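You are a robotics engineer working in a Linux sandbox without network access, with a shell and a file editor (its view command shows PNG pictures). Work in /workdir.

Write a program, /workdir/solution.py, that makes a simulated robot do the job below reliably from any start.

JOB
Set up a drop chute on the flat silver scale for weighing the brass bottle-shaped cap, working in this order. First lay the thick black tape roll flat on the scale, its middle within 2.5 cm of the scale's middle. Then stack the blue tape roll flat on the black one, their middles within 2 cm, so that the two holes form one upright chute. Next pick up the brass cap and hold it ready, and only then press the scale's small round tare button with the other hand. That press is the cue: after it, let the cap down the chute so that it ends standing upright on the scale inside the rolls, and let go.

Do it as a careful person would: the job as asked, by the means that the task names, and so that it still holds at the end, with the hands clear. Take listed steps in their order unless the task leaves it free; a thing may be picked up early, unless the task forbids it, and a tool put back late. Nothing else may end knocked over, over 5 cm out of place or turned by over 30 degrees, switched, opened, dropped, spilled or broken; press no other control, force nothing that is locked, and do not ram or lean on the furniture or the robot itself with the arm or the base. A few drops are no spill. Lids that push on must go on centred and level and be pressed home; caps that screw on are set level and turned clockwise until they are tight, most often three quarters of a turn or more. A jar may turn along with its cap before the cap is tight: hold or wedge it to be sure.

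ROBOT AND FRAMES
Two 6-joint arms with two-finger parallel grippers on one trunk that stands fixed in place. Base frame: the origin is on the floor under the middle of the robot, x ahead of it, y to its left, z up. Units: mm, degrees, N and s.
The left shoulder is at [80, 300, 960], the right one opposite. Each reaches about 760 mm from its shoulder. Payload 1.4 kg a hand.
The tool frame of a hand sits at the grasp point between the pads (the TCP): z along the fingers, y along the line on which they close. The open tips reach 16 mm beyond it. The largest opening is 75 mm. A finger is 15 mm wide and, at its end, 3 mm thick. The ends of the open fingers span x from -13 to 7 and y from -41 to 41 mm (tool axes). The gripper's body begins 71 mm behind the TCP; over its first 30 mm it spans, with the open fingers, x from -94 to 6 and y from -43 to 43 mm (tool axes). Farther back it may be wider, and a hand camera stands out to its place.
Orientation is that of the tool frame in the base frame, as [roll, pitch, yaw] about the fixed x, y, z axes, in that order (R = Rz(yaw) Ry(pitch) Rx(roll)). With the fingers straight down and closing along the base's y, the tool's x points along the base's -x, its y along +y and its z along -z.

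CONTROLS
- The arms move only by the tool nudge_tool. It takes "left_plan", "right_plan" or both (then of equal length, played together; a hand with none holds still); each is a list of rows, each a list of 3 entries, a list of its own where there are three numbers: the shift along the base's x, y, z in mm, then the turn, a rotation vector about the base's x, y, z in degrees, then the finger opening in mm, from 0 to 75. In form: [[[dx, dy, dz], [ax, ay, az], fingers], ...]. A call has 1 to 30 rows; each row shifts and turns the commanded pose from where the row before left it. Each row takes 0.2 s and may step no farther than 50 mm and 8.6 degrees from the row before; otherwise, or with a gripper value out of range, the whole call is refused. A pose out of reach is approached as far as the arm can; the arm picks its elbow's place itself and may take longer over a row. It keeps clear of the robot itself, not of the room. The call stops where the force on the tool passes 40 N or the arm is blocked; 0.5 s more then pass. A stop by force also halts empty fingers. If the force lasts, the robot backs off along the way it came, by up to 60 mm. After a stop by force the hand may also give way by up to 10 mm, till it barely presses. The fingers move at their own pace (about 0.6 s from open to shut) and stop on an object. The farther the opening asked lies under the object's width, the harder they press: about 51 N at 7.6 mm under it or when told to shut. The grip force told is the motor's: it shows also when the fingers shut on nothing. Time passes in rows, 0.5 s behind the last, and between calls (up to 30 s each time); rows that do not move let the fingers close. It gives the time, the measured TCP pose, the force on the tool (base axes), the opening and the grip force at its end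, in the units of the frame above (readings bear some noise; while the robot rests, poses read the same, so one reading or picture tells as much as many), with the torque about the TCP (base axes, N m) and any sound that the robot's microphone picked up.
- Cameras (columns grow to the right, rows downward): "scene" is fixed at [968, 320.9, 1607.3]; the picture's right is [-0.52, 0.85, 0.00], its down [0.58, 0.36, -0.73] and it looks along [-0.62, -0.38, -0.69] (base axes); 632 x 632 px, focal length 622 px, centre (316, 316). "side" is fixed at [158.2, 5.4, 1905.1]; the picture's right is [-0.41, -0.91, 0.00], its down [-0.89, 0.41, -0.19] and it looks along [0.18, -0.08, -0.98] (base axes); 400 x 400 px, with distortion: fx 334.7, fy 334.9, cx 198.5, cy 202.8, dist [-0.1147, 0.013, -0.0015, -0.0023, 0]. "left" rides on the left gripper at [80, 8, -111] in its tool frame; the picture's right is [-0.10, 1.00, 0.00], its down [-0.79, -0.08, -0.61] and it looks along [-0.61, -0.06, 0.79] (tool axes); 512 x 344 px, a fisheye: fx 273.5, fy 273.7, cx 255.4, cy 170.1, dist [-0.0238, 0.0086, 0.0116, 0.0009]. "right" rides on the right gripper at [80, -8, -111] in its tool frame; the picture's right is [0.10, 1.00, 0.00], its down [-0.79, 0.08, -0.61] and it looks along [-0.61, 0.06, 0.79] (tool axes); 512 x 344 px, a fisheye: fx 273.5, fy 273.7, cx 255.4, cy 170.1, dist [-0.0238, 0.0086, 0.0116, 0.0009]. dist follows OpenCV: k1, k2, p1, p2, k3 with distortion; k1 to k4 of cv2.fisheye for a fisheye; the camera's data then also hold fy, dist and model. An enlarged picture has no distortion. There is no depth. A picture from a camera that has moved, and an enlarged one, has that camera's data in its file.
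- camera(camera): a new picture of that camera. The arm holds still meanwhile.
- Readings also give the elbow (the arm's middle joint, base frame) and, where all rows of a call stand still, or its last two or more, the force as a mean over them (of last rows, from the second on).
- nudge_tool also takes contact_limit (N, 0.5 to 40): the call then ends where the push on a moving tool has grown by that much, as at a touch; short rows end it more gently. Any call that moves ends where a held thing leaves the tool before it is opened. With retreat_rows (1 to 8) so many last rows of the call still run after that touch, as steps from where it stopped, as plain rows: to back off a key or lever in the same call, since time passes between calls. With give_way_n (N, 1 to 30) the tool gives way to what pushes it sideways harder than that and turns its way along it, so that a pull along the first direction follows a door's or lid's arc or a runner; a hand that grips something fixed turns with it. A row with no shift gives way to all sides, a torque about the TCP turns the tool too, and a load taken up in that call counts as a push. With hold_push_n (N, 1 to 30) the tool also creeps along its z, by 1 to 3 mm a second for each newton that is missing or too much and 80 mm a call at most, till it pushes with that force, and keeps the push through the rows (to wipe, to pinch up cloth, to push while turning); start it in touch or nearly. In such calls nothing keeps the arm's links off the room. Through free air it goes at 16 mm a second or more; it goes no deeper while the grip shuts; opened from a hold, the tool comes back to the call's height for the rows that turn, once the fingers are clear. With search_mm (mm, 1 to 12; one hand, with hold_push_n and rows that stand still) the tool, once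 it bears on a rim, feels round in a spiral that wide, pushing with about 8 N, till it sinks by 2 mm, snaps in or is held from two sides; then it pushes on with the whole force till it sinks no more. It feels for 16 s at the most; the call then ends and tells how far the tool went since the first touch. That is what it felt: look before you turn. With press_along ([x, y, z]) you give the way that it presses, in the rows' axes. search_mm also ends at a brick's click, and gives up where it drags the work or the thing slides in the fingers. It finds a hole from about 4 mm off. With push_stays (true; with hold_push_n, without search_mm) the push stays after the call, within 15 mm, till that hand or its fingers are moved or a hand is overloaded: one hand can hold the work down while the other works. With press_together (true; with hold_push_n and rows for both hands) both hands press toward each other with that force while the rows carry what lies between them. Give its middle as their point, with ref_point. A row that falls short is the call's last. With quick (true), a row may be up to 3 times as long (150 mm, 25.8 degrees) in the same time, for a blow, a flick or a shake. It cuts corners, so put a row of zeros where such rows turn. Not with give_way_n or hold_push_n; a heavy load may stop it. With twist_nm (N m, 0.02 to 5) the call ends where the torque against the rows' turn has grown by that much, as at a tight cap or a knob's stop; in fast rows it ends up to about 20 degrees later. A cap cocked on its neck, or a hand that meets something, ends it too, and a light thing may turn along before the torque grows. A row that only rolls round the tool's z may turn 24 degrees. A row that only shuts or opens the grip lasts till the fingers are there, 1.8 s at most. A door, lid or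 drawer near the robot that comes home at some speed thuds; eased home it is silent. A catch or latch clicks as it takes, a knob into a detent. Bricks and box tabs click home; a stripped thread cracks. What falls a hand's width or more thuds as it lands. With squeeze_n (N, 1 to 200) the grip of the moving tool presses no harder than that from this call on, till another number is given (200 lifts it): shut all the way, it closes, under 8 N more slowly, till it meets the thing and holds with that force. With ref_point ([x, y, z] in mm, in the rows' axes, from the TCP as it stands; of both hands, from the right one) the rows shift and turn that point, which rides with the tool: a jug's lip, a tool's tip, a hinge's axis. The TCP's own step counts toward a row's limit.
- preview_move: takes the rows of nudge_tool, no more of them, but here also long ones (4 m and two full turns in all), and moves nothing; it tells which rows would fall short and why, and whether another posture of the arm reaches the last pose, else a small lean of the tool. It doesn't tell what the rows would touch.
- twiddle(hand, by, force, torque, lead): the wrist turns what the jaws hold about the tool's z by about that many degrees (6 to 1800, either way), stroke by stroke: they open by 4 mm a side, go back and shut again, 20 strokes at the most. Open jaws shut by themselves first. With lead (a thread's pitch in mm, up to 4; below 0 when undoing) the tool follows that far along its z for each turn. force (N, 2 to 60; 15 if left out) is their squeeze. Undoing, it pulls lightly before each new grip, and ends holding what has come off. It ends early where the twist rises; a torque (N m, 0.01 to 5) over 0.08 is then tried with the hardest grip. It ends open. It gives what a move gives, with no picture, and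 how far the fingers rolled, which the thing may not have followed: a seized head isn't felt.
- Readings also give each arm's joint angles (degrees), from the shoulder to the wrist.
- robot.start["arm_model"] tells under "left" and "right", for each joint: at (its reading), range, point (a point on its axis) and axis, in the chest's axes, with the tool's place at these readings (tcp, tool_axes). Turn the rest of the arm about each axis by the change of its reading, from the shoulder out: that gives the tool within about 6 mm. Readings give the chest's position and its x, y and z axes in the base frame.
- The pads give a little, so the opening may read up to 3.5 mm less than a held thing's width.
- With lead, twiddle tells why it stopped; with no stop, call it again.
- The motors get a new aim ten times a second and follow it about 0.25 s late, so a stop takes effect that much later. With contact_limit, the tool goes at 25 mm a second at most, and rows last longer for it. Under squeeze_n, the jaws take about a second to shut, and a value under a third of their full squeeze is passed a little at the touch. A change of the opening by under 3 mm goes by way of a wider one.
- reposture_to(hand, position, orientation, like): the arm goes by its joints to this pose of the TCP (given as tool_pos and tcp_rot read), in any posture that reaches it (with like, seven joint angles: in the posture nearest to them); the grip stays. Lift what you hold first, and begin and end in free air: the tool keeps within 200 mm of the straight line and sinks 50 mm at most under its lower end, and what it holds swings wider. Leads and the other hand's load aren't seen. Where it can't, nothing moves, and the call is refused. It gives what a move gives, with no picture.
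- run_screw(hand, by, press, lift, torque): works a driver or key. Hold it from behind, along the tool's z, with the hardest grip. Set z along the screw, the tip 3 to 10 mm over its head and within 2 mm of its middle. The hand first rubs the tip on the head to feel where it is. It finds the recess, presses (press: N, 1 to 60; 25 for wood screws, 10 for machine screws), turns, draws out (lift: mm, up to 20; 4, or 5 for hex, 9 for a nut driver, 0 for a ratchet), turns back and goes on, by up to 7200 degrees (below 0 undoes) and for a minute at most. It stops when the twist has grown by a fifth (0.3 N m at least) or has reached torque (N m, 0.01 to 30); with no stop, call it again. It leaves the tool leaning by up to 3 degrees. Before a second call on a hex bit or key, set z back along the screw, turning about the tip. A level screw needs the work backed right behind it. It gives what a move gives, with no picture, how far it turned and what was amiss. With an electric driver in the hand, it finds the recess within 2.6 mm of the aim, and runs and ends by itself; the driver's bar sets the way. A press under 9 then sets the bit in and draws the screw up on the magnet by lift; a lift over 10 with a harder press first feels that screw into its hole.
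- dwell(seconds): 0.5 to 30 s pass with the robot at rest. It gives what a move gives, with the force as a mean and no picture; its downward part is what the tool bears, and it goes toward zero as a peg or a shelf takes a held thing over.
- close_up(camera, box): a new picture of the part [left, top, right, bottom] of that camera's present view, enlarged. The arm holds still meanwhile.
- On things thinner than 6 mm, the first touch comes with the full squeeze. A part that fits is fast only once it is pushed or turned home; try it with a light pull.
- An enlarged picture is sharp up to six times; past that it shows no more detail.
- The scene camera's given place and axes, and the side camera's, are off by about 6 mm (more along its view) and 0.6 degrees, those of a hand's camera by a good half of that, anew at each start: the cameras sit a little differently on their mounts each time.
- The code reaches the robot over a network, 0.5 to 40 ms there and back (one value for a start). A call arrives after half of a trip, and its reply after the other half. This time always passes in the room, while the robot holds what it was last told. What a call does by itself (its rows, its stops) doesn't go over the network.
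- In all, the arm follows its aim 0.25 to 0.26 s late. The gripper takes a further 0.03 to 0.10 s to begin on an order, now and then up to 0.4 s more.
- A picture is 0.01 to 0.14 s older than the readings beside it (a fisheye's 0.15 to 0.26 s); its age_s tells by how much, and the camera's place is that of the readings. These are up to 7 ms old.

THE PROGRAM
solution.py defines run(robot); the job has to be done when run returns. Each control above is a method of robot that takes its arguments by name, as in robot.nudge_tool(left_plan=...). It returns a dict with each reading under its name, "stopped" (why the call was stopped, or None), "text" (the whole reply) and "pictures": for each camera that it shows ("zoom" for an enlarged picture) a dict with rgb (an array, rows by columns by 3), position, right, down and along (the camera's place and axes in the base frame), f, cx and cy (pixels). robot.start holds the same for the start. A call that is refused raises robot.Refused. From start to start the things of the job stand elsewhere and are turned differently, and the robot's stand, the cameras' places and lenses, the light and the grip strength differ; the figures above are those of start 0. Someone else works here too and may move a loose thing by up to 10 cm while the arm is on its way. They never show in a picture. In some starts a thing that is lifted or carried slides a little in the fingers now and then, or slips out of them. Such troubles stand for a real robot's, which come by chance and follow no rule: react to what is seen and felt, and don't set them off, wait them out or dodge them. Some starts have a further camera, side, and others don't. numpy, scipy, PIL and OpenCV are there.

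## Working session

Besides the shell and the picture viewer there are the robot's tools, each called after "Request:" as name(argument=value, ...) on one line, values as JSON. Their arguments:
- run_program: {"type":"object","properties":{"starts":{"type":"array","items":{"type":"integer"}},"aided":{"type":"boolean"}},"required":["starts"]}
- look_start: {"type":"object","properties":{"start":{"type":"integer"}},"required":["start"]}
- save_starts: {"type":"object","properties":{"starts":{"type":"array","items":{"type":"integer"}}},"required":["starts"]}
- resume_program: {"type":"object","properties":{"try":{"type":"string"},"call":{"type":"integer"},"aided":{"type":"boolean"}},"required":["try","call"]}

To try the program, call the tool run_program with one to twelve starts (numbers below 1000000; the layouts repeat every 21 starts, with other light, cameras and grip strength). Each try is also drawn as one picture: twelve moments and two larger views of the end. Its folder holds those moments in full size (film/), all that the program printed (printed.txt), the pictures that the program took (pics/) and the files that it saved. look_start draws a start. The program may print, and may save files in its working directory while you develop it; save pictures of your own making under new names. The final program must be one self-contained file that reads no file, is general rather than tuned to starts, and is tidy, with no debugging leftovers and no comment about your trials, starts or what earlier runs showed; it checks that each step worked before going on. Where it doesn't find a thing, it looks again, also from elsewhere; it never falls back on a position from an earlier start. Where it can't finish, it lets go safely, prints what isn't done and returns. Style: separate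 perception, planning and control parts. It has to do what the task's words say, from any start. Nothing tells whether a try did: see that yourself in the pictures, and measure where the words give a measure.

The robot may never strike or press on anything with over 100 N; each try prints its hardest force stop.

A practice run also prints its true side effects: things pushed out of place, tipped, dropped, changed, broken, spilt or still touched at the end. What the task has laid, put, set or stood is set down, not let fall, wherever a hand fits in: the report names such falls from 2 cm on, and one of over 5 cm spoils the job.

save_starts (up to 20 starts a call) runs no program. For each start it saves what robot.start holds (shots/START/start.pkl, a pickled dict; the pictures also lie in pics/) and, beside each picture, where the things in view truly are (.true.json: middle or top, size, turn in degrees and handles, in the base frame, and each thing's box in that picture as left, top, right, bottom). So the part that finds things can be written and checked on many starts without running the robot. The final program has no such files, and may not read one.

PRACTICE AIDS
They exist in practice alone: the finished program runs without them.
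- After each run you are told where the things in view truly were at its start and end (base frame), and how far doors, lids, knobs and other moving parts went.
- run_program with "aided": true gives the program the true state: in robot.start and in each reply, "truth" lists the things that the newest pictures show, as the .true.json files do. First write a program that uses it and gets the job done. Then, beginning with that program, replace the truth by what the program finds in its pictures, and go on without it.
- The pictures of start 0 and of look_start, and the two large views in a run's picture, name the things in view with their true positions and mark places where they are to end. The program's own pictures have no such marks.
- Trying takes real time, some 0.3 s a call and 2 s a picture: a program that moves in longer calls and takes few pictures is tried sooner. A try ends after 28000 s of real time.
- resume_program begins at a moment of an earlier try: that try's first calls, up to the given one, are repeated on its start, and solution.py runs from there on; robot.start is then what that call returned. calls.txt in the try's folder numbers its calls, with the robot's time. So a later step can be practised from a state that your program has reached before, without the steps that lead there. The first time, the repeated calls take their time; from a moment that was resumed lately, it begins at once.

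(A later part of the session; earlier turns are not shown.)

```bash
cd /workdir && cat src/a_geometry.py src/b_perception.py
```

```text
"""Build a drop chute of two tape rolls on a scale, tare it, and lower the brass cap into it.

Units are mm and degrees, in the robot's base frame.  The parts, in order:
geometry (frames, shapes), perception (pictures to poses), planning (poses to
grasps and paths), control (paths to moves), and the job itself.
"""
import contextlib
import copy
import itertools

import cv2
import numpy as np
from scipy.spatial import cKDTree
from scipy.spatial.transform import Rotation

# =============================================================================
# Geometry
# =============================================================================

BENCH_Z = 900.0
UP = np.array([0.0, 0.0, 1.0])


def unit(v):
    return v / (np.linalg.norm(v, axis=-1, keepdims=True) + 1e-12)


def turn(rotvec):
    """Rotation matrix of a rotation vector in degrees."""
    return cv2.Rodrigues(np.radians(np.asarray(rotvec, float)))[0]


def turn_between(start, end):
    """Rotation vector (degrees, base axes) that takes one attitude to another."""
    return Rotation.from_matrix(end @ start.T).as_rotvec(degrees=True)


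def bearing(v):
    return np.degrees(np.arctan2(v[1], v[0]))


def heading(angle):
    a = np.radians(angle)
    return np.stack([np.cos(a), np.sin(a), 0.0 * a], -1)


class Pose:
    """A rigid placement: position p and attitude R."""

    def __init__(self, p, R=None):
        self.p = np.array(p, float)
        self.R = np.eye(3) if R is None else np.array(R, float)

    def __matmul__(self, other):
        return Pose(self.R @ other.p + self.p, self.R @ other.R)

    def inverse(self):
        return Pose(-self.R.T @ self.p, self.R.T)

    def to_world(self, points):
        return np.asarray(points, float) @ self.R.T + self.p

    def to_local(self, points):
        return (np.asarray(points, float) - self.p) @ self.R

    def moved(self, shift, rotvec=(0, 0, 0)):
        """Shifted, and turned about its own origin, in base axes."""
        return Pose(self.p + shift, turn(rotvec) @ self.R)

    def offset_to(self, other):
        """The six numbers (shift, turn) for which self.moved(...) gives other."""
        return np.r_[other.p - self.p, turn_between(self.R, other.R)]

    @property
    def lean(self):
        """Angle between the own z axis and the vertical."""
        return np.degrees(np.arccos(np.clip(self.R[2, 2], -1, 1)))


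def spread(level, upright, lean, spin):
    """Covariance of a pose's six numbers from its deviations in shift (mm) and turn (degrees)."""
    return np.diag(np.square([level, level, upright, lean, lean, spin], dtype=float))


def slab_distance(across, z, low, high):
    """Signed distance to an upright prism, from the signed distance to its footprint."""
    along = np.maximum(low - z, z - high)
    return (np.hypot(np.maximum(across, 0), np.maximum(along, 0))
            + np.minimum(np.maximum(across, along), 0))


def rectangle_distance(points, half, corner):
    d = np.abs(points[..., :2]) - np.asarray(half) + corner
    return np.linalg.norm(np.maximum(d, 0), axis=-1) + np.minimum(d.max(-1), 0) - corner


# An edge probe is a row of nine numbers: a point of a visible edge, the edge's direction
# (the inner side lies to its left, seen from the camera), and the colour that the inner
# side has more of (zeros if any contrast will do).
ANY = (0.0, 0.0, 0.0)
RED = (1.0, 0.0, 0.0)
NOT_RED = (-1.0, 0.0, 0.0)
DARK = (-0.6, -0.6, -0.6)
BLUE = (-0.8, -0.2, 1.0)
YELLOW = (0.8, 0.4, -1.2)
GREEN = (-0.8, 1.2, -0.4)


def probes(points, directions, colour):
    return np.c_[points, unit(directions), np.tile(colour, (len(points), 1))]


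def arc_probes(radius, z, colour, count, start=0.0, span=360.0, centre=(0.0, 0.0)):
    angles = start + span * (np.arange(count) + 0.5) / count
    return probes(radius * heading(angles) + [*centre, z], heading(angles + 90), colour)


def rim_probes(radius, z, outward, eye, colour, count):
    """The part of a round end face's rim that stands against the background; outward is +1 on top."""
    far = (eye[2] - z) * outward > 0
    rows = arc_probes(radius, z, colour, count, bearing(eye) + 180 * far - 72, 144)
    return rows * np.repeat([1, np.sign(eye[2] - z), 1], 3)


def line_probes(a, b, colour, count):
    a, b = np.asarray(a, float), np.asarray(b, float)
    steps = (np.arange(count)[:, None] + 0.5) / count
    return probes(a + steps * (b - a), np.tile(b - a, (count, 1)), colour)


def rectangle_probes(centre, half, corner, colour, spacing):
    rows = []
    for k in range(4):
        out, along = heading(90.0 * k), heading(90.0 * k + 90)
        middle = np.asarray(centre) + out * half[k % 2]
        length = half[1 - k % 2] - max(corner, 1.5)
        rows.append(line_probes(middle - along * length, middle + along * length, colour,
                                int(2 * length / spacing)))
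        if corner:
            hub = middle + along * length - out * corner
            rows.append(arc_probes(corner, centre[2], colour, 3, 90 * k, 90, hub[:2]))
    return np.vstack(rows)


def flank_probes(profile, eye, colour, spacing):
    """The two flanks of a solid of revolution, given as (radius, z) points going up."""
    rows = []
    for (r0, z0), (r1, z1) in zip(profile, profile[1:]):
        count = int(np.hypot(r1 - r0, z1 - z0) / spacing + 0.5)
        slope = (r1 - r0) / (z1 - z0 + 1e-6)
        grazing = (r0 + slope * (eye[2] - z0)) / np.hypot(*eye[:2])
        if count and abs(grazing) < 0.95:
            for side in (1, -1):
                out = heading(bearing(eye) + side * np.degrees(np.arccos(grazing)))
                ends = [r0 * out + z0 * UP, r1 * out + z1 * UP][::side]
                rows.append(line_probes(*ends, colour, count))
    return np.vstack(rows) if rows else np.zeros((0, 9))


def ring_points(radius, z, count):
    return radius * heading(np.arange(count) * 360.0 / count) + z * UP


def box_points(xs, ys, zs, spacing):
    """Points on the faces of a box with the given extents."""
    axes = [np.linspace(a, b, int(np.ceil(abs(b - a) / spacing)) + 1) for a, b in (xs, ys, zs)]
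    grid = np.stack(np.meshgrid(*axes), -1).reshape(-1, 3)
    return grid[((grid == grid.min(0)) | (grid == grid.max(0))).any(1)]


# Every shape has a name, a height and a size (the radius of a ball that holds it), a signed
# distance, its edge probes, and a patch of surface whose warmth, (red - blue) / (red + blue),
# must lie in a given range.  An eye is a camera's place in the shape's own frame.

class Roll:
    """A tape roll on a tan card core.  Its origin is the middle of its underside."""
    HOLE, CORE = 38.0, 41.0
    hides_itself = True

    def __init__(self, name, radius, height, colour, warmth):
        self.name, self.radius, self.height, self.colour = name, radius, height, colour
        self.size = np.hypot(radius, height / 2)
        self.warmth = warmth
        self.hull = np.vstack([ring_points(r, z, 32) for r, z in
                               [(radius, 0), (radius, height / 2), (radius, height), (48, 0), (self.HOLE, 0)]])

    def distance(self, points):
        r = np.hypot(points[..., 0], points[..., 1])
        return slab_distance(np.maximum(r - self.radius, self.HOLE - r), points[..., 2], 0, self.height)

    def patch(self, eye):
        wall = arc_probes(self.radius, self.height / 2, ANY, 14, bearing(eye) - 65, 130)[:, :3]
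        steep = eye[2] - self.height > 0.5 * np.hypot(*eye[:2])
        return np.vstack([wall, ring_points(49, self.height, 24)]) if steep else wall

    def edges(self, eye):
        top = self.height
        rows = [rim_probes(self.radius, top, 1, eye, self.colour, 20),
                rim_probes(self.radius, 0, -1, eye, self.colour, 18),
                flank_probes([(self.radius, 0), (self.radius, top)], eye, self.colour, top / 8)]
        if eye[2] - top > 0.13 * np.hypot(*eye[:2]):
            rows += [arc_probes(self.CORE, top, RED, 72), arc_probes(self.HOLE, top, NOT_RED, 48),
                     arc_probes(self.radius, top, ANY, 16, bearing(eye) - 70, 140)]
        return np.vstack(rows)


class Scale:
    """The flat scale.  Its display and tare button lie at the end towards its own -y."""
    name, height, size, hides_itself = "scale", 18.0, 135.0, False
    HALF, CORNER = (84.5, 109.5), 20.0
    DISPLAY, DISPLAY_HALF = np.array([0.0, -86.0, 18.0]), (30.0, 12.0)
    BUTTON, BUTTON_RADIUS = np.array([56.0, -86.0, 21.0]), 9.0
    warmth = (-0.3, 0.4)
    hull = box_points((-80, 80), (-105, 105), (0, 18), 30)

    def patch(self, eye):
        return ring_points(78, self.height, 24)

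    def distance(self, points):
        """Solid down into the bench, so that nothing counts as lying under it."""
        return slab_distance(rectangle_distance(points, self.HALF, self.CORNER), points[..., 2], -99, self.height)

    def outline(self, eye):
        return rectangle_probes((0, 0, self.height), self.HALF, self.CORNER, ANY, 9)

    def marks(self, eye):
        near, centre = bearing(eye - self.BUTTON), self.BUTTON[:2]
        return np.vstack([
            rectangle_probes(self.DISPLAY, self.DISPLAY_HALF, 0, ANY, 3.5),
            arc_probes(self.BUTTON_RADIUS, self.height + 0.3, DARK, 12, near - 90, 180, centre),
            arc_probes(self.BUTTON_RADIUS - 0.3, self.height + 2.0, DARK, 12, near + 90, 180, centre)])

    def edges(self, eye):
        return np.vstack([self.outline(eye), self.marks(eye)])


class Cap:
    """The brass bottle-shaped cap.  Its origin is the middle of its foot."""
    name, height, radius, size, hides_itself = "brass cap", 78.0, 18.3, 43.0, True
    NECK, NECK_MIDDLE = 7.0, 73.0 * UP
    PROFILE = [(18.4, 0), (18.4, 10), (18.0, 48), (17.2, 53), (14.8, 58), (10.2, 62), (9.8, 65),
               (7.0, 65.1), (7.0, 78)]
    warmth = (0.25, 1.0)
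    hull = np.vstack([ring_points(r, z, 16) for r, z in
                      [(9, 0), (18.4, 0), (18.4, 12), (18.3, 24), (18.2, 36), (18, 48), (14.8, 58), (7, 78)]])

    def distance(self, points):
        r, z = np.hypot(points[..., 0], points[..., 1]), points[..., 2]
        return np.min([slab_distance(r - 18.3, z, 0, 52), slab_distance(r - 14.8, z, 52, 58),
                       slab_distance(r - 10.0, z, 58, 65), slab_distance(r - self.NECK, z, 65, 78)], 0)

    def patch(self, eye):
        return np.outer(np.linspace(12, 75, 16), UP)

    def edges(self, eye):
        return np.vstack([flank_probes(self.PROFILE, eye, YELLOW, 2.5),
                          rim_probes(18.4, 0, -1, eye, YELLOW, 14),
                          rim_probes(self.NECK, self.height, 1, eye, YELLOW, 10)])


class StartButton:
    """A yellow box with a green mushroom button: never to be touched."""
    name, height, size, hides_itself = "start button", 75.0, 62.0, True
    HALF, BOX_TOP, KNOB, KNOB_Z = 34.7, 44.0, 27.0, 60.5
    warmth = (0.25, 1.0)
    hull = box_points((-HALF, HALF), (-HALF, HALF), (0, BOX_TOP), 35)

    def patch(self, eye):
        return arc_probes(34, 20, ANY, 14, bearing(eye) - 60, 120)[:, :3]

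    def distance(self, points):
        r, z = np.hypot(points[..., 0], points[..., 1]), points[..., 2]
        return np.min([slab_distance(rectangle_distance(points, (self.HALF,) * 2, 1), z, 0, self.BOX_TOP),
                       slab_distance(r - self.KNOB, z, self.KNOB_Z - 4, self.KNOB_Z + 2),
                       slab_distance(r - 0.6 * self.KNOB, z, self.BOX_TOP, self.height - 1)], 0)

    def edges(self, eye):
        rows = [arc_probes(self.KNOB, self.KNOB_Z - 2, GREEN, 16, bearing(eye) - 100, 200)]
        facing = [eye @ heading(90.0 * k) > self.HALF for k in range(4)]
        for k in range(4):
            out, along = heading(90.0 * k) * self.HALF, heading(90.0 * k + 90) * self.HALF
            level = (0 if facing[k] else self.BOX_TOP) * UP
            rows.append(line_probes(out - along + level, out + along + level, YELLOW, 10))
            if facing[k] != facing[(k + 1) % 4]:
                ends = [out + along, out + along + self.BOX_TOP * UP]
                rows.append(line_probes(*(ends if facing[k] else ends[::-1]), YELLOW, 8))
        return np.vstack(rows)


BLACK_ROLL = Roll("black roll", 57.5, 48.0, ANY, (-0.25, 0.25))
BLUE_ROLL = Roll("blue roll", 56.0, 25.0, BLUE, (-1.0, -0.25))
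SCALE, CAP = Scale(), Cap()
LOOSE = (BLUE_ROLL, BLACK_ROLL, CAP, SCALE)
FIXTURES = (StartButton(), StartButton())


class Thing:
    """A shape at a pose."""

    def __init__(self, shape, pose):
        self.shape, self.pose = shape, pose

    def moved(self, shift, rotvec=(0, 0, 0)):
        return Thing(self.shape, self.pose.moved(shift, rotvec))

    def distance(self, points):
        return self.shape.distance(self.pose.to_local(points))

    @property
    def hull(self):
        return self.pose.to_world(self.shape.hull)

    @property
    def middle(self):
        return self.pose.to_world(UP * self.shape.height / 2)

    @property
    def top(self):
        return self.pose.to_world(UP * self.shape.height)


class Hand:
    """The gripper at one opening, in its tool frame.

    A finger is a wedge: flat on the camera's side (x = FACE), flaring out behind.  Whenever
    the hand leans forward, the corner TIP is the fingers' lowest point.  PINCH is the middle
    of the pads' ends.
    """
    name, height, size, hides_itself = "fingers", 0.0, 70.0, False
    warmth = (-1.0, 1.0)
    FACE, PARTS = 6.5, 7
    TIP, PINCH = np.array([FACE, 0.0, 15.5]), np.array([0.0, 0.0, 11.0])
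    # Cross sections of a finger: z, x of its back edge, and y of its two sides beyond half the opening.
    SECTIONS = np.array([(-71, -94, 2.5, 24), (-57, -92, 2.5, 24), (-48, -64, 2.0, 22.5), (-36, -46, 1.5, 17.5),
                         (-20, -32, 0.2, 10.6), (-11, -24.5, -0.2, 7), (4, -12, -0.7, 4.4), (15.5, -4.5, -0.1, 2.2)])
    BODY = box_points((-94, 6), (-43, 43), (-101, -71), 15)
    WRIST = box_points((-74, -14), (-30, 30), (-200, -101), 25)
    CAMERA = np.vstack([box_points((-14, 76), (-9, 9), (-127, -116), 18),
                        box_points((-11, 11), (-19, 19), (-11, 11), 13) @ turn([0, 37.6, 0]) + [87, 0, -121]])

    def __init__(self, opening):
        self.opening = opening

    def finger(self, side, zs):
        """The four corners of a finger's cross sections: pad front, pad back, outer back, outer front."""
        zs = np.asarray(zs, float)
        back, pad, outer = (np.interp(zs, self.SECTIONS[:, 0], self.SECTIONS[:, k]) for k in (1, 2, 3))
        front, pad, outer = np.full_like(zs, self.FACE), *(side * (self.opening / 2 + y) for y in (pad, outer))
        return np.stack([np.c_[x, y, zs] for x, y in [(front, pad), (back, pad), (back, outer), (front, outer)]])

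    def patch(self, eye):
        return self.finger(1, [-30, -20])[3]

    def finger_points(self):
        zs = np.r_[np.linspace(15.5, -30, 14), np.linspace(-36, -71, 6)]
        return np.vstack([self.finger(side, zs).reshape(-1, 3) for side in (1, -1)])

    def convex_parts(self):
        fingers = [self.finger(side, np.linspace(a, b, 4)).reshape(-1, 3) for side in (1, -1)
< truncated lines 360-428 >
...oss(axes, point - points) @ -UP / 1000
        return self.pose(q).offset_to(self.pose(q + np.degrees(torques / self.STIFFNESS)))

    def slack(self, q):
        """Degrees to the nearest joint limit; an almost straight elbow counts as a limit."""
        slack = np.minimum(q - self.limits[:, 0], self.limits[:, 1] - q).min(-1)
        return np.minimum(slack, (q[..., 2] - 12) / 2)


def attitude(azimuth, tilt):
    """Tool attitude with level fingers that lean by tilt from straight down towards azimuth."""
    return (axis_turns(UP, np.asarray(azimuth, float)) @ axis_turns(np.array([0, -1.0, 0]), np.asarray(tilt, float))
            @ np.diag([-1.0, 1.0, -1.0]))


# =============================================================================
# Perception
# =============================================================================

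TILE = 80.0
BENCH_TILES = np.array([(x, y, 0.0) for x in np.arange(320, 881, TILE) for y in np.arange(-640, 641, TILE)])


class View:
    """One picture with its camera.  The camera's pose may be replaced by a better one."""

    def __init__(self, picture):
        self.rgb = np.asarray(picture["rgb"], np.float32) / 255
        self.pose = self.told = Pose(picture["position"], Rotation.from_matrix(
            np.c_[picture["right"], picture["down"], picture["along"]]).as_matrix())
        self.focal = np.array([picture["f"], picture.get("fy", picture["f"])])
        self.centre = np.array([picture["cx"], picture["cy"]]) - 0.5
        self.model, self.dist = picture.get("model"), picture.get("dist")
        self.size = np.array(self.rgb.shape[1::-1])
        self.hidden = np.zeros(self.rgb.shape[:2], np.uint8)
        self._blurred = {}

    def at(self, pose):
        view = copy.copy(self)
        view.pose = pose
        return view

    def project(self, points):
        x, y, z = np.moveaxis(self.pose.to_local(points), -1, 0)
        if self.model == "fisheye":
            r = np.hypot(x, y) + 1e-9
            angle = np.minimum(np.arctan2(r, z), 1.4)
            gain = angle * np.polyval([*self.dist[::-1], 1], angle ** 2) / r
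            a, b = x * gain, y * gain
        else:
            a, b = np.clip(np.stack([x, y]) / np.maximum(z, 1.0), -5, 5)
            if self.model:
                k1, k2, p1, p2, k3 = self.dist
                r2 = np.minimum(a * a + b * b, 1.5)
                gain = np.polyval([k3, k2, k1, 1], r2)
                a, b = (a * gain + 2 * p1 * a * b + p2 * (r2 + 2 * a * a),
                        b * gain + 2 * p2 * a * b + p1 * (r2 + 2 * b * b))
        return np.stack([a, b], -1) * self.focal + self.centre

    def blurred(self, sigma):
        if sigma not in self._blurred:
            self._blurred[sigma] = cv2.GaussianBlur(self.rgb, (0, 0), sigma)
        return self._blurred[sigma]

    def shows(self, pixels, border=3):
        """Which pixels lie in the picture and are not covered by the robot."""
        inside = ((pixels >= border) & (pixels <= self.size - 1 - border)).all(-1)
        u, v = np.moveaxis(np.clip(pixels, 0, self.size - 1).astype(int), -1, 0)
        return inside & (self.hidden[v, u] == 0)

    def hide(self, parts, margin):
        """Mark the picture as covered by these convex clouds of points, and by a margin (mm) more."""
        for points in parts:
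            points = points[self.pose.to_local(points)[:, 2] > 10]
            if len(points) > 2:
                hull = cv2.convexHull(np.round(self.project(points)).astype(np.int32))
                farthest = points[np.linalg.norm(points - self.pose.p, axis=1).argmax()]
                cv2.fillConvexPoly(self.hidden, hull, 1)
                cv2.polylines(self.hidden, [hull], True, 1, int(2 * margin * self.pixels_per_mm(farthest)) + 2)

    def pixels_per_mm(self, point):
        return np.linalg.norm(self.project(point + self.pose.R[:, 0]) - self.project(point))


def sample(image, pixels):
    """Bilinear samples of an image at an array of pixels with two or more leading axes."""
    grid = pixels.reshape(pixels.shape[0], -1, 2).astype(np.float32)
    values = cv2.remap(image, grid, None, cv2.INTER_LINEAR, borderMode=cv2.BORDER_REPLICATE)
    return values.reshape(pixels.shape[:-1] + image.shape[2:])


def blocks(thing, points, eye):
    """For each point, whether the thing stands between it and the eye."""
    ways, lengths = unit(eye - points), np.linalg.norm(eye - points, axis=1)
    nearest = ((thing.middle - points) * ways).sum(1)
    near = np.linalg.norm(points + nearest[:, None] * ways - thing.middle, axis=1) < thing.shape.size
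    first = np.maximum(nearest - thing.shape.size, 2.0)[near]
    last = np.minimum(nearest + thing.shape.size, lengths)[near]
    steps = first[:, None] + (last - first)[:, None] * np.linspace(0, 1, 24) ** 1.4
    inside = thing.distance(points[near, None] + steps[..., None] * ways[near, None]) < -0.7
    near[near] = inside.any(1) & (last > first)
    return near


class Edges:
    """The edge probes of a thing that a view should show, with their places in the picture."""

    def __init__(self, view, thing, others=(), part=None):
        eye = thing.pose.to_local(view.pose.p)
        rows = (part or thing.shape.edges)(eye)
        if thing.shape.hides_itself:
            rows = rows[~blocks(thing, thing.pose.to_world(rows[:, :3]), view.pose.p)]
        points = thing.pose.to_world(rows[:, :3])
        pixels = view.project(points)
        seen = view.shows(pixels)
        for other in others:
            seen &= ~blocks(other, points, view.pose.p)
            pair, beyond = {type(thing.shape), type(other.shape)}, points + 900 * unit(points - view.pose.p)
            if pair == {Cap, StartButton}:                      # brass against yellow
                rows[blocks(other, beyond, view.pose.p), 6:] = ANY
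            elif pair == {Cap, Roll} and thing.shape is CAP:    # the cap's foot against tan card
                seen &= ~(blocks(other, beyond, view.pose.p) & (rows[:, 2] < 1))
        self.share = seen.sum() / max(len(seen), 1)
        self.points, self.pixels, self.colours = points[seen], pixels[seen], rows[seen, 6:]
        self.along = unit(view.project(self.points + rows[seen, 3:6] @ thing.pose.R.T) - self.pixels)
        self.inward = self.along[:, ::-1] * [1, -1]
        self.enough = self.share >= 0.2 and len(self.points) >= 16

    def contrast(self, step):
        """Strength of each probe's edge, from the colour step across it (probes on axis -2)."""
        signed = (step * self.colours).sum(-1)
        return np.where(self.colours.any(1), signed, 0.6 * np.linalg.norm(step, axis=-1))

    def match(self, view, reach, grain):
        """For each probe: how far inward the picture's edge lies (in grains of pixels), and its weight."""
        offsets = np.arange(-reach - 1.5, reach + 1.51, 0.5)
        grid = self.pixels + grain * (offsets[:, None, None, None] * self.inward
                                      + np.array([-1.5, 0, 1.5])[:, None, None] * self.along)
        profile = sample(view.blurred(0.7 * round(grain)), grid).mean(1)
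        strength = self.contrast(profile[4:] - profile[:-4])
        offsets = offsets[2:-2]
        peaks = (strength[1:-1] >= strength[:-2]) & (strength[1:-1] > strength[2:])
        merit = np.sqrt(np.maximum(strength[1:-1], 0)) * np.exp(-(offsets[1:-1, None] / reach) ** 2) * peaks
        best, probe = merit.argmax(0) + 1, np.arange(len(self.points))
        before, peak, after = (strength[best + k, probe] for k in (-1, 0, 1))
        shift = 0.25 * (after - before) / np.maximum(2 * peak - before - after, 1e-6)
        weight = np.clip((peak - 0.012) / 0.05, 0, 1) * (merit.max(0) > 0)
        return offsets[best] + np.clip(shift, -0.5, 0.5), weight

    def slopes(self, view):
        """How each probe's pixel moves per mm along the base axes: probes by 3 by 2."""
        return view.project(self.points[:, None] + np.eye(3)) - self.pixels[:, None]

    def scores(self, view, shifts, grain):
        """How well the outline suits the picture, blurred to a grain, after each shift (mm)."""
        pixels = self.pixels + np.einsum("sk,nkp->snp", shifts, self.slopes(view))
        image, gap = view.blurred(0.7 * grain), grain * self.inward
        strength = self.contrast(sample(image, pixels + gap) - sample(image, pixels - gap))
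        shown = view.shows(pixels)
        return (np.tanh(strength / 0.06) * shown).sum(1) / (shown.sum(1) + 0.25 * len(self.points) / self.share)


def has_its_colour(view, thing, others):
    points = thing.pose.to_world(thing.shape.patch(thing.pose.to_local(view.pose.p)))
    pixels = view.project(points)
    shown = view.shows(pixels)
    for other in others:
        shown &= ~blocks(other, points, view.pose.p)
    red, _, blue = sample(view.blurred(0.7), pixels[None])[0].T
    warmth = (red - blue) / (red + blue + 0.04)
    low, high = thing.shape.warmth
    return shown.sum() < 4 or np.mean(((warmth > low) & (warmth < high))[shown]) > 0.45


class Sighting:
    """A thing moved until its edges lie on a picture's.

    The thing's expected pose has the given covariance; the fit begins at the shift seed.
    share tells how much of its edges is in view, support how much of that the picture bears out.
    About an offset from the fitted pose the picture tells: rows @ offset = misses, give or take one.
    """

    def __init__(self, view, expected, covariance, others, seed=(0, 0, 0)):
        self.thing, self.support, self.share = expected, 0.0, 0.0
        offset = covariance[:, :3] @ np.linalg.solve(covariance[:3, :3], seed)
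        firmness = np.linalg.inv(covariance)
        grain = max(1.0, 0.6 * view.pixels_per_mm(expected.middle))
        for span in (5.0, 3.8, 2.8, 2.1, 1.7, 1.5):
            self.thing = expected.moved(offset[:3], offset[3:])
            edges = Edges(view, self.thing, others)
            if not edges.enough:
                return
            misses, weights = edges.match(view, span + 1, grain)
            pull = np.einsum("nkp,np->nk", edges.slopes(view), edges.inward) / grain
            rows = np.c_[pull, np.radians(np.cross(edges.points - self.thing.pose.p, pull))]
            step = np.zeros(6)
            for tolerance in np.geomspace(span, max(0.8, span / 4), 4):
                trust = 0.5 * np.sqrt(weights) / (1 + ((misses - rows @ step) / tolerance) ** 2)
                weighted = rows * trust[:, None]
                step = np.linalg.solve(weighted.T @ weighted + firmness,
                                       weighted.T @ (trust * misses) - firmness @ offset)
            offset = offset + step
        packed = np.linalg.qr(np.c_[weighted, trust * misses], mode="r")[:6]
        self.rows, self.misses, self.share = packed[:, :6], packed[:, 6], edges.share
        if has_its_colour(view, self.thing, others):
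            self.support = float(np.mean(weights * (np.abs(misses - rows @ step) < 1.15)))

    @property
    def merit(self):
        """The support, marked down where little of the thing is in view."""
        return self.support * min(self.share / 0.7, 1.0)


def square_grid(half, step):
    line = np.arange(-np.ceil(half / step), np.ceil(half / step) + 1) * step
    return np.stack(np.meshgrid(line, line), -1).reshape(-1, 2)


def slide(view, thing, reach, others):
    """Slide a thing across the line of sight by up to reach (mm); give the shift that suits best."""
    scale = view.pixels_per_mm(thing.middle)
    grain = float(np.clip(round(max(1.3, reach / 20) * scale), 1, 8))
    sight = unit(thing.middle - view.pose.p)
    across = unit(np.cross(sight, view.pose.R[:, 1]))
    shifts = square_grid(reach, max(grain / scale, reach / 20)) @ [across, np.cross(sight, across)]
    best = (-np.inf, np.zeros(3))
    for farther in (-0.4 * reach, 0.0, 0.4 * reach):
        edges = Edges(view, thing.moved(farther * sight), others)
        if edges.enough:
            scores = edges.scores(view, shifts, grain) - 0.04 * ((shifts ** 2).sum(1) + farther ** 2) / reach ** 2
            if scores.max() > best[0]:
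                best = (scores.max(), shifts[scores.argmax()] + farther * sight)
    return best[1]


def track(view, expected, covariance, others):
    """The best sighting of a thing near where it is expected; None if that place doesn't show."""
    edges = Edges(view, expected, others)
    if not edges.enough:
        return None
    close = Sighting(view, expected, covariance + spread(1.5, 1.5, 0.8, 0.8), others)
    if close.support > 0.8 or edges.share < 0.35:
        return close
    reach = min(20 + 2.5 * np.sqrt(np.linalg.eigvalsh(covariance[:3, :3])[-1]), 90)
    wide = Sighting(view, expected, covariance + spread(8, 8, 3, 3), others, slide(view, expected, reach, others))
    return wide if wide.support > close.support + 0.1 else close


def sweep(view, stances, others, places):
    """Try a thing around each place of the bench in each stance (at x = y = 0); give the best fits."""
    shape = stances[0].shape
    step = 5.0 if shape is SCALE else 3.2
    shifts = square_grid(TILE / 2, step) @ np.eye(2, 3)
    found = []
    for place in places:
        if view.shows(view.project(shifts[::20] + place + (BENCH_Z + shape.height / 2) * UP)).any():
            grain = float(np.clip(round(1.2 * step * view.pixels_per_mm(place + BENCH_Z * UP)) / 2, 1, 8))
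            for thing in (stance.moved(place) for stance in stances):
                edges = Edges(view, thing, (), getattr(shape, "outline", None))
                if edges.enough:
                    scores = edges.scores(view, shifts, grain)
                    found.append((scores.max(), thing.moved(shifts[scores.argmax()])))
    best = []
    for _, thing in sorted(found, key=lambda entry: -entry[0]):
        if (len(best) < 6 and all(np.linalg.norm(thing.middle - other.middle) > 12 for other in best)
                and all(other.distance(thing.middle) > 0 for other in others)
                and has_its_colour(view, thing, others) and Edges(view, thing, others).share > 0.35):
            best.append(thing)
    return best


def search(view, stances, others, near=None):
    """The poses in which a picture may show a thing: anywhere on the bench, or only near a point."""
    places = BENCH_TILES
    if near is not None:
        places = places[np.linalg.norm((places - near)[:, :2], axis=1) < 210]
    candidates = sweep(view, stances, others, places)
    if stances[0].shape is SCALE:
        candidates += [thing.moved(0, 180 * UP) for thing in candidates]
    sightings = [Sighting(view, thing, spread(8, 5, 1, 6), others) for thing in candidates]
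    return [sighting.thing for sighting in sightings if sighting.merit > 0.4]


def agreement(views, thing, others):
    """How far these views together speak for (above 0) or against a thing's being about here."""
    sightings = [track(view, thing, spread(5, 3, 2, 3), others) for view in views]
    return sum((sighting.support - 0.4) * max(sighting.share, 0.3) for sighting in sightings if sighting)
```

```bash
cd /workdir && sed -n 355,442p src/a_geometry.py && cat src/c_world.py
```

```text
        zs = np.r_[np.linspace(15.5, -30, 14), np.linspace(-36, -71, 6)]
        return np.vstack([self.finger(side, zs).reshape(-1, 3) for side in (1, -1)])

    def convex_parts(self):
        fingers = [self.finger(side, np.linspace(a, b, 4)).reshape(-1, 3) for side in (1, -1)
                   for a, b in [(15.5, -11), (-11, -45), (-45, -71)]]
        return fingers + [self.BODY, self.WRIST]

    def edges(self, eye):
        """The fingers' outline as the hand's own camera sees it."""
        rows = []
        for side in (1, -1):
            pad_front, pad_back, _, outer = self.finger(side, [-46, -36, -20, -11, 4, 15.5])
            lines = [(outer[k], outer[k + 1], count) for k, count in enumerate([5, 8, 5, 8, 6])]
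            lines.append((outer[5], pad_front[5], 6))
            if self.opening > 40:
                lines += [(pad_back[k + 1], pad_back[k], count) for k, count in [(2, 5), (3, 8), (4, 6)]]
            rows += [line_probes(*(a, b)[::side], DARK, count) for a, b, count in lines]
        return np.vstack(rows)


def axis_turns(axis, angles):
    """Rotation matrices about one axis for an array of angles."""
    k = np.cross(np.eye(3), axis)
    a = np.radians(angles)[..., None, None]
    return np.eye(3) + np.sin(a) * k + (1 - np.cos(a)) * (k @ k)


class Chain:
    """Kinematics of one arm as its readings tell it.  All methods take stacks of postures."""
    JOINTS = [0, 1, 3, 4, 5, 6]
    STIFFNESS = np.array([110.0, 110.0, 110.0, 14.0, 14.0, 14.0])       # N m per radian
    GIRTH = box_points((-32, 32), (-32, 32), (-32, 32), 64)

    def __init__(self, model, chest):
        self.at, self.limits = (np.array(model[key])[self.JOINTS] for key in ("at", "range"))
        self.points = chest.to_world(np.array(model["point"])[self.JOINTS])
        self.axes = unit(np.array(model["axis"])[self.JOINTS]) @ chest.R.T
        self.tool = chest @ Pose(model["tcp"], Rotation.from_matrix(np.transpose(model["tool_axes"])).as_matrix())
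        self.shoulder = self.points[0]

    def forward(self, q):
        """Tool positions and attitudes, and the joints' points and axes."""
        R, shift = np.broadcast_to(np.eye(3), q.shape[:-1] + (3, 3)), np.zeros(q.shape[:-1] + (3,))
        points, axes = [], []
        for k, (point, axis) in enumerate(zip(self.points, self.axes)):
            points.append(R @ point + shift)
            axes.append(R @ axis)
            R = R @ axis_turns(axis, q[..., k] - self.at[k])
            shift = points[-1] - R @ point
        return R @ self.tool.p + shift, R @ self.tool.R, np.stack(points, -2), np.stack(axes, -2)

    def pose(self, q):
        return Pose(*self.forward(q)[:2])

    def inverse(self, p, R):
        """Elbow-up postures for a stack of tool poses, and whether each pose was reached."""
        q = np.tile([0.0, 25.0, 75.0, 55.0, 90.0, 0.0], (len(p), 1))
        q[:, 0] = bearing((p - 150 * R[:, :, 2] - self.shoulder).T) * self.axes[0, 2]
        for _ in range(14):
            now, attitude, points, axes = self.forward(q)
            twist = 0.5 * np.cross(attitude, R, axis=1).sum(2)
            miss = np.c_[p - now, 200 * twist]
            slope = np.concatenate([np.cross(axes, now[:, None] - points), 200 * axes], 2)
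            step = np.degrees(np.linalg.solve(slope @ slope.transpose(0, 2, 1) + 30 * np.eye(6),
                                              slope @ miss[:, :, None])[:, :, 0])
            q += step * np.minimum(1, 25 / (np.abs(step).max(1, keepdims=True) + 1e-9))
            q[:, 2] = np.maximum(q[:, 2], 4.0)
        return q, (np.linalg.norm(miss, axis=1) < 0.5) & (np.einsum("kij,kij->k", attitude, R) > 2.9)

    def yielding(self, q, point):
        """How far the soft joints' aim must lie beyond the hand to press a point straight down by 1 N."""
        _, _, points, axes = self.forward(q)
        torques = np.cross(axes, point - points) @ -UP / 1000
        return self.pose(q).offset_to(self.pose(q + np.degrees(torques / self.STIFFNESS)))

    def slack(self, q):
        """Degrees to the nearest joint limit; an almost straight elbow counts as a limit."""
        slack = np.minimum(q - self.limits[:, 0], self.limits[:, 1] - q).min(-1)
        return np.minimum(slack, (q[..., 2] - 12) / 2)


def attitude(azimuth, tilt):
    """Tool attitude with level fingers that lean by tilt from straight down towards azimuth."""
    return (axis_turns(UP, np.asarray(azimuth, float)) @ axis_turns(np.array([0, -1.0, 0]), np.asarray(tilt, float))
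            @ np.diag([-1.0, 1.0, -1.0]))


SIDES = {"left": 1, "right": -1}
OTHER = {"left": "right", "right": "left"}
FIXED_CAMERAS = ("scene", "side")
SEEN = 0.5          # least support for a thing to count as seen where it is expected
SURE = 0.65         # least support for it to count as seen elsewhere


def gradient(function, at, indices):
    """Derivative of a pose (as shift and turn) with respect to some of its arguments."""
    here, slopes = function(at), np.zeros((6, len(at)))
    for k in indices:
        nudged = at.copy()
        nudged[k] += 0.01
        slopes[:, k] = here.offset_to(function(nudged)) / 0.01
    return slopes


class World:
    """One Gaussian estimate of the cameras' and arms' errors and of where the things are.

    An arm's error is an offset of each joint (zeroed at its rest pose), a shift at either end, a
    play that changes as it moves, and the seat of its camera.  A thing's pose is kept in the
    base frame, or in the tool frame of the hand that holds it.  Things are known by their shapes.
    """
    REST = Pose([306.0, 300.0, 885.0], attitude(0, 0))
    ARM_ERRORS = ("joints", "ends", "play")
    PLAY = spread(0.9, 1.0, 0.3, 0.3)
    MODEL_ERROR = spread(0.3, 0.3, 0.3, 0.2)

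    def __init__(self, start):
        self.mean, self.covariance, self.blocks = np.zeros(0), np.zeros((0, 0)), {}
        self.reading = start
        self.origins, self.holders, self.last_seen = {}, {}, {}
        chest = Pose(start["chest position"], np.transpose(start["chest axes"]))
        self.chains = {side: Chain(start["arm_model"][side], chest) for side in SIDES}
        self.rests = {side: self.chains[side].inverse((self.REST.p * [1, sign, 1])[None], self.REST.R[None])[0][0]
                      for side, sign in SIDES.items()}
        for camera in FIXED_CAMERAS:
            self.reset(camera, spread(6, 10, 0.6, 0.6))
        for side in SIDES:
            self.reset_arm(side)
            self.reset(side, spread(2.5, 2.5, 0.4, 0.4))

    # ---- the estimate's bookkeeping

    def reset(self, key, covariance):
        """Begin a block of the estimate anew, at zero."""
        if key not in self.blocks:
            self.blocks[key] = len(self.mean) + np.arange(len(covariance))
            self.mean, self.covariance = (np.pad(a, (0, len(covariance))) for a in (self.mean, self.covariance))
        self.mean[self.blocks[key]] = 0
        self.fade(key, 0.0, covariance)

    def fade(self, key, keep, covariance):
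        """Keep a share of what is known about a block, and add doubt."""
        block = self.blocks[key]
        self.mean[block] *= keep
        self.covariance[block] *= keep
        self.covariance[:, block] *= keep
        self.covariance[np.ix_(block, block)] += covariance

    def part(self, key, state=None):
        return (self.mean if state is None else state)[self.blocks[key]]

    def depends_on(self, key):
        """The entries of the estimate on which the pose of a camera or a thing depends."""
        side = key if key in SIDES else self.holders.get(key)
        keys = [key] + ([(side, part) for part in self.ARM_ERRORS] if side else [])
        return {index for key in keys for index in self.blocks[key]}

    # ---- arms

    def reset_arm(self, side):
        self.reset((side, "joints"), np.diag(np.square([1.2, 1.2, 1.2, 3.0, 3.0, 3.0])))
        self.reset((side, "ends"), np.diag(np.square([4.0, 4.0, 4.0, 2.0, 2.0, 2.0])))
        self.reset((side, "play"), self.PLAY)

    def note(self, reading):
        """Take in new readings; tell how far the hands have moved since the last."""
        before = {side: self.tool_reading(side) for side in SIDES}
        self.reading = reading
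        ways = {side: np.linalg.norm(before[side].offset_to(self.tool_reading(side)) * [1, 1, 1, 4, 4, 4])
                for side in SIDES}
        for side, way in ways.items():
            keep = np.exp(-way / 200)
            self.fade((side, "play"), keep, (1 - keep ** 2) * self.PLAY)
            if self.load(side):
                self.fade(self.load(side), 1.0, (1 - keep) * spread(2, 2, 3, 3))
        return max(ways.values())

    def tool_reading(self, side):
        angles = self.reading[f"{side}_tcp_rot"]
        return Pose(self.reading[f"{side}_tool_pos"], Rotation.from_euler("xyz", angles, degrees=True).as_matrix())

    def posture(self, side):
        return np.array(self.reading[f"{side}_joint angles"])[Chain.JOINTS]

    def opening(self, side):
        return self.reading[f"{side}_width"]

    def tool(self, side, state=None):
        """Where the hand truly is."""
        joints, ends, play = (self.part((side, part), state) for part in self.ARM_ERRORS)
        q, rest, read = self.posture(side), self.rests[side], self.tool_reading(side)
        p, R = self.chains[side].forward(np.array([q + joints, q, rest + joints, rest]))[:2]
        tool = Pose(read.p + p[0] - p[1] - p[2] + p[3] + ends[:3], R[0] @ R[1].T @ read.R)
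        return tool.moved(play[:3], play[3:]) @ Pose(ends[3:])

    def postures_for(self, side, tools):
        """The joint readings at which the hand truly has these poses, and whether each is reached."""
        joints, ends, play = (self.part((side, part)) for part in self.ARM_ERRORS)
        chain, rest = self.chains[side], self.rests[side]
        shift = ends[:3] + play[:3] - chain.pose(rest + joints).p + chain.pose(rest).p
        q, reached = chain.inverse(np.array([tool.to_world(-ends[3:]) for tool in tools]) - shift,
                                   turn(-play[3:]) @ np.array([tool.R for tool in tools]))
        return q - joints, reached

    def outline_parts(self, side, tool=None):
        """Convex clouds of points that cover an arm, its hand first: as it is, or with the hand at tool."""
        q = self.postures_for(side, [tool])[0][0] if tool else self.posture(side)
        hand, tool = Hand(self.opening(side)), tool or self.tool(side)
        joints = self.chains[side].forward(q)[2]
        links = [np.vstack([a + Chain.GIRTH, b + Chain.GIRTH]) for a, b in zip(joints[1:], joints[2:])]
        return [tool.to_world(part) for part in (*hand.convex_parts(), hand.CAMERA)] + links

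    # ---- things

    def knows(self, shape):
        return shape in self.origins

    def pose(self, shape, state=None):
        offset = self.part(shape, state)
        pose = self.origins[shape].moved(offset[:3], offset[3:])
        return self.tool(self.holders[shape], state) @ pose if self.holders[shape] else pose

    def thing(self, shape):
        return Thing(shape, self.pose(shape))

    def things(self, but=()):
        return [self.thing(shape) for shape in self.origins if shape not in but]

    def load(self, side):
        """The shape that a hand holds, or None."""
        return next((shape for shape in self.origins if self.holders[shape] == side), None)

    def put(self, thing, covariance):
        """Take a thing to lie here, whatever was thought before."""
        self.origins[thing.shape], self.holders[thing.shape] = thing.pose, None
        self.reset(thing.shape, covariance)

    @staticmethod
    def gaps(clouds, things):
        """For each cloud of points, its distance from the bench and these things."""
        return np.min([clouds[..., 2] - BENCH_Z] + [thing.distance(clouds) for thing in things], 0).min(1)

    def rested(self, thing, eye):
        """A thing seen from an eye, shifted along the line of sight to where it rests on something."""
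        others, sight = self.things(), unit(thing.middle - eye)
        depths = np.arange(-40.0, 41.0)
        gaps = self.gaps(thing.hull + depths[:, None, None] * sight, others)
        thing = thing.moved(depths[np.argmin(np.abs(gaps) + 0.4 * np.abs(depths * sight[2]))] * sight)
        levels = [BENCH_Z] + [other.top[2] for other in others if other.distance(thing.hull).min() < 5]
        level = min(levels, key=lambda level: abs(level - thing.pose.p[2]))
        if thing.pose.lean < 5 and abs(level - thing.pose.p[2]) < 8:
            return Thing(thing.shape, Pose([*thing.pose.p[:2], level], turn(bearing(thing.pose.R[:, 0]) * UP)))
        return thing

    def height_above_ground(self, shape):
        """How far a thing can sink before it meets the bench or another thing."""
        hulls = self.thing(shape).hull - np.arange(400.0)[:, None, None] * UP
        return float(np.argmax(self.gaps(hulls, self.things(but=[shape])) < 0.5))

    def forget(self, shape):
        if self.knows(shape):
            self.last_seen[shape] = self.thing(shape)
            del self.origins[shape]

    def take(self, shape, side):
        """A thing goes with this hand from now on."""
        def in_hand(state):
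            return self.tool(side, state).inverse() @ self.pose(shape, state)

        change = np.eye(len(self.mean))
        change[self.blocks[shape]] = gradient(in_hand, self.mean, self.depends_on(shape) | self.depends_on(side))
        self.origins[shape], self.holders[shape] = in_hand(self.mean), side
        self.mean[self.blocks[shape]] = 0
        self.covariance = change @ self.covariance @ change.T
        self.fade(shape, 1.0, spread(2, 2, 2, 2))
        self.fade((side, "play"), 1.0, spread(1, 2, 0.5, 0.1))

    def regrip(self, thing):
        """A held thing has shifted between the pads to this pose."""
        self.origins[thing.shape] = self.tool(self.holders[thing.shape]).inverse() @ thing.pose
        self.reset(thing.shape, spread(3, 3, 4, 4))

    # ---- pictures

    def camera(self, camera, told, state=None):
        """Where a camera truly is, given where it is told to be."""
        offset = self.part(camera, state)
        if camera in SIDES:
            seat = self.tool_reading(camera).inverse() @ told
            return self.tool(camera, state) @ seat.moved(offset[:3], offset[3:])
        return told.moved(offset[:3], offset[3:])

    def view(self, camera, picture):
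        """A picture from the camera's true place, with the robot masked."""
        view = View(picture)
        view = view.at(self.camera(camera, view.told))
        for side in SIDES:
            parts = self.outline_parts(side)
            view.hide(parts[:Hand.PARTS] if side == camera else parts, 2.5 if side == camera else 10)
        return view

    def as_seen(self, camera, view, pose):
        """A pose that depends on the estimate, as it appears in a view whose camera is taken as given."""
        return lambda state: view.pose @ self.camera(camera, view.told, state).inverse() @ pose(state)

    def weigh(self, sighting, seen, indices):
        """Correct the estimate by a sighting, unless the two are at odds; tell which."""
        state, rows = self.mean, sighting.rows
        for _ in range(2):
            slopes = rows @ gradient(seen, state, indices)
            miss = (sighting.misses - rows @ sighting.thing.pose.offset_to(seen(state))
                    + slopes @ (state - self.mean))
            noise = slopes @ self.covariance @ slopes.T + rows @ self.MODEL_ERROR @ rows.T + np.eye(6)
            gain = np.linalg.solve(noise, slopes @ self.covariance).T
            state = self.mean + gain @ miss
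        if miss @ np.linalg.solve(noise, miss) > 35:
            return False
        self.mean, self.covariance = state, self.covariance - gain @ noise @ gain.T
        return True

    def sight(self, camera, view, shape):
        """Look for a thing near its expected place and learn from it.

        Gives its support: 0 if it isn't there, and None if the picture cannot tell.
        """
        view = view.at(self.camera(camera, view.told))
        seen = self.as_seen(camera, view, lambda state: self.pose(shape, state))
        indices = self.depends_on(camera) | self.depends_on(shape)
        slopes = gradient(seen, self.mean, indices)
        thing, others = self.thing(shape), self.things(but=[shape])
        sighting = track(view, thing, slopes @ self.covariance @ slopes.T, others)
        if sighting is None:
            return None
        if sighting.support >= (SEEN if sighting.share > 0.45 else SURE):
            if self.weigh(sighting, seen, indices):
                return sighting.support
            large = shape.size * view.pixels_per_mm(thing.middle) > 50
            if sighting.merit > SURE and large and shape in LOOSE:
                self.fade(shape, 1.0, spread(6, 6, 8, 8) if self.holders[shape] else spread(20, 0.3, 0.2, 4))
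                if self.weigh(sighting, seen, indices):
                    return sighting.support
        return 0.0 if Edges(view, thing, others).share > 0.45 else None

    def sight_swung(self, side, picture):
        """Look for a hand's load at all angles to which it may have swung between the pads."""
        shape, view = self.load(side), self.view(side, picture)
        thing, tool, others = self.thing(shape), self.tool(side), self.things(but=[shape])
        pinch = Pose(tool.to_world(Hand.PINCH))
        swings = [pinch.moved(0, angle * tool.R[:, 1]) @ pinch.inverse() for angle in range(-96, 97, 8)]
        sightings = [Sighting(view, Thing(shape, swing @ thing.pose), spread(4, 4, 4, 4), others)
                     for swing in swings]
        best = max(sightings, key=lambda sighting: sighting.merit)
        if best.merit < SEEN:
            return False
        self.regrip(best.thing)
        return bool(self.sight(side, view, shape))

    def sight_fingers(self, side, picture):
        """Learn how a hand's camera sits from where it sees the fingers."""
        view = View(picture)
        view = view.at(self.camera(side, view.told))
        seen = self.as_seen(side, view, lambda state: self.tool(side, state))
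        slopes = gradient(seen, self.mean, self.blocks[side])
        fingers = Thing(Hand(self.opening(side)), self.tool(side))
        sighting = track(view, fingers, slopes @ self.covariance @ slopes.T, [])
        if sighting and sighting.support >= SEEN:
            self.weigh(sighting, seen, self.blocks[side])

    def observe(self, camera, picture):
        """Learn from a picture; give the support of each thing whose place it shows."""
        def prominence(shape):
            thing = self.thing(shape)
            return Edges(view, thing, self.things(but=[shape])).share ** 2 * view.pixels_per_mm(thing.middle)

        view = self.view(camera, picture)
        supports = {shape: self.sight(camera, view, shape) for shape in sorted(self.origins, key=prominence)[::-1]}
        return {shape: support for shape, support in supports.items() if support is not None}

    def observe_at_hand(self, side, picture):
        """The same for a hand's camera.  If nothing is where it should be, try learning the arm's errors anew."""
        def standing(supports):
            return [support for shape, support in supports.items() if not self.holders[shape]]

        supports = self.observe(side, picture)
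        if len(standing(supports)) > 1 and not any(standing(supports)):
            before = self.mean.copy(), self.covariance.copy()
            self.reset_arm(side)
            anew = self.observe(side, picture)
            if np.count_nonzero(standing(anew)) > 1:
                return anew
            self.mean, self.covariance = before
        return supports
```

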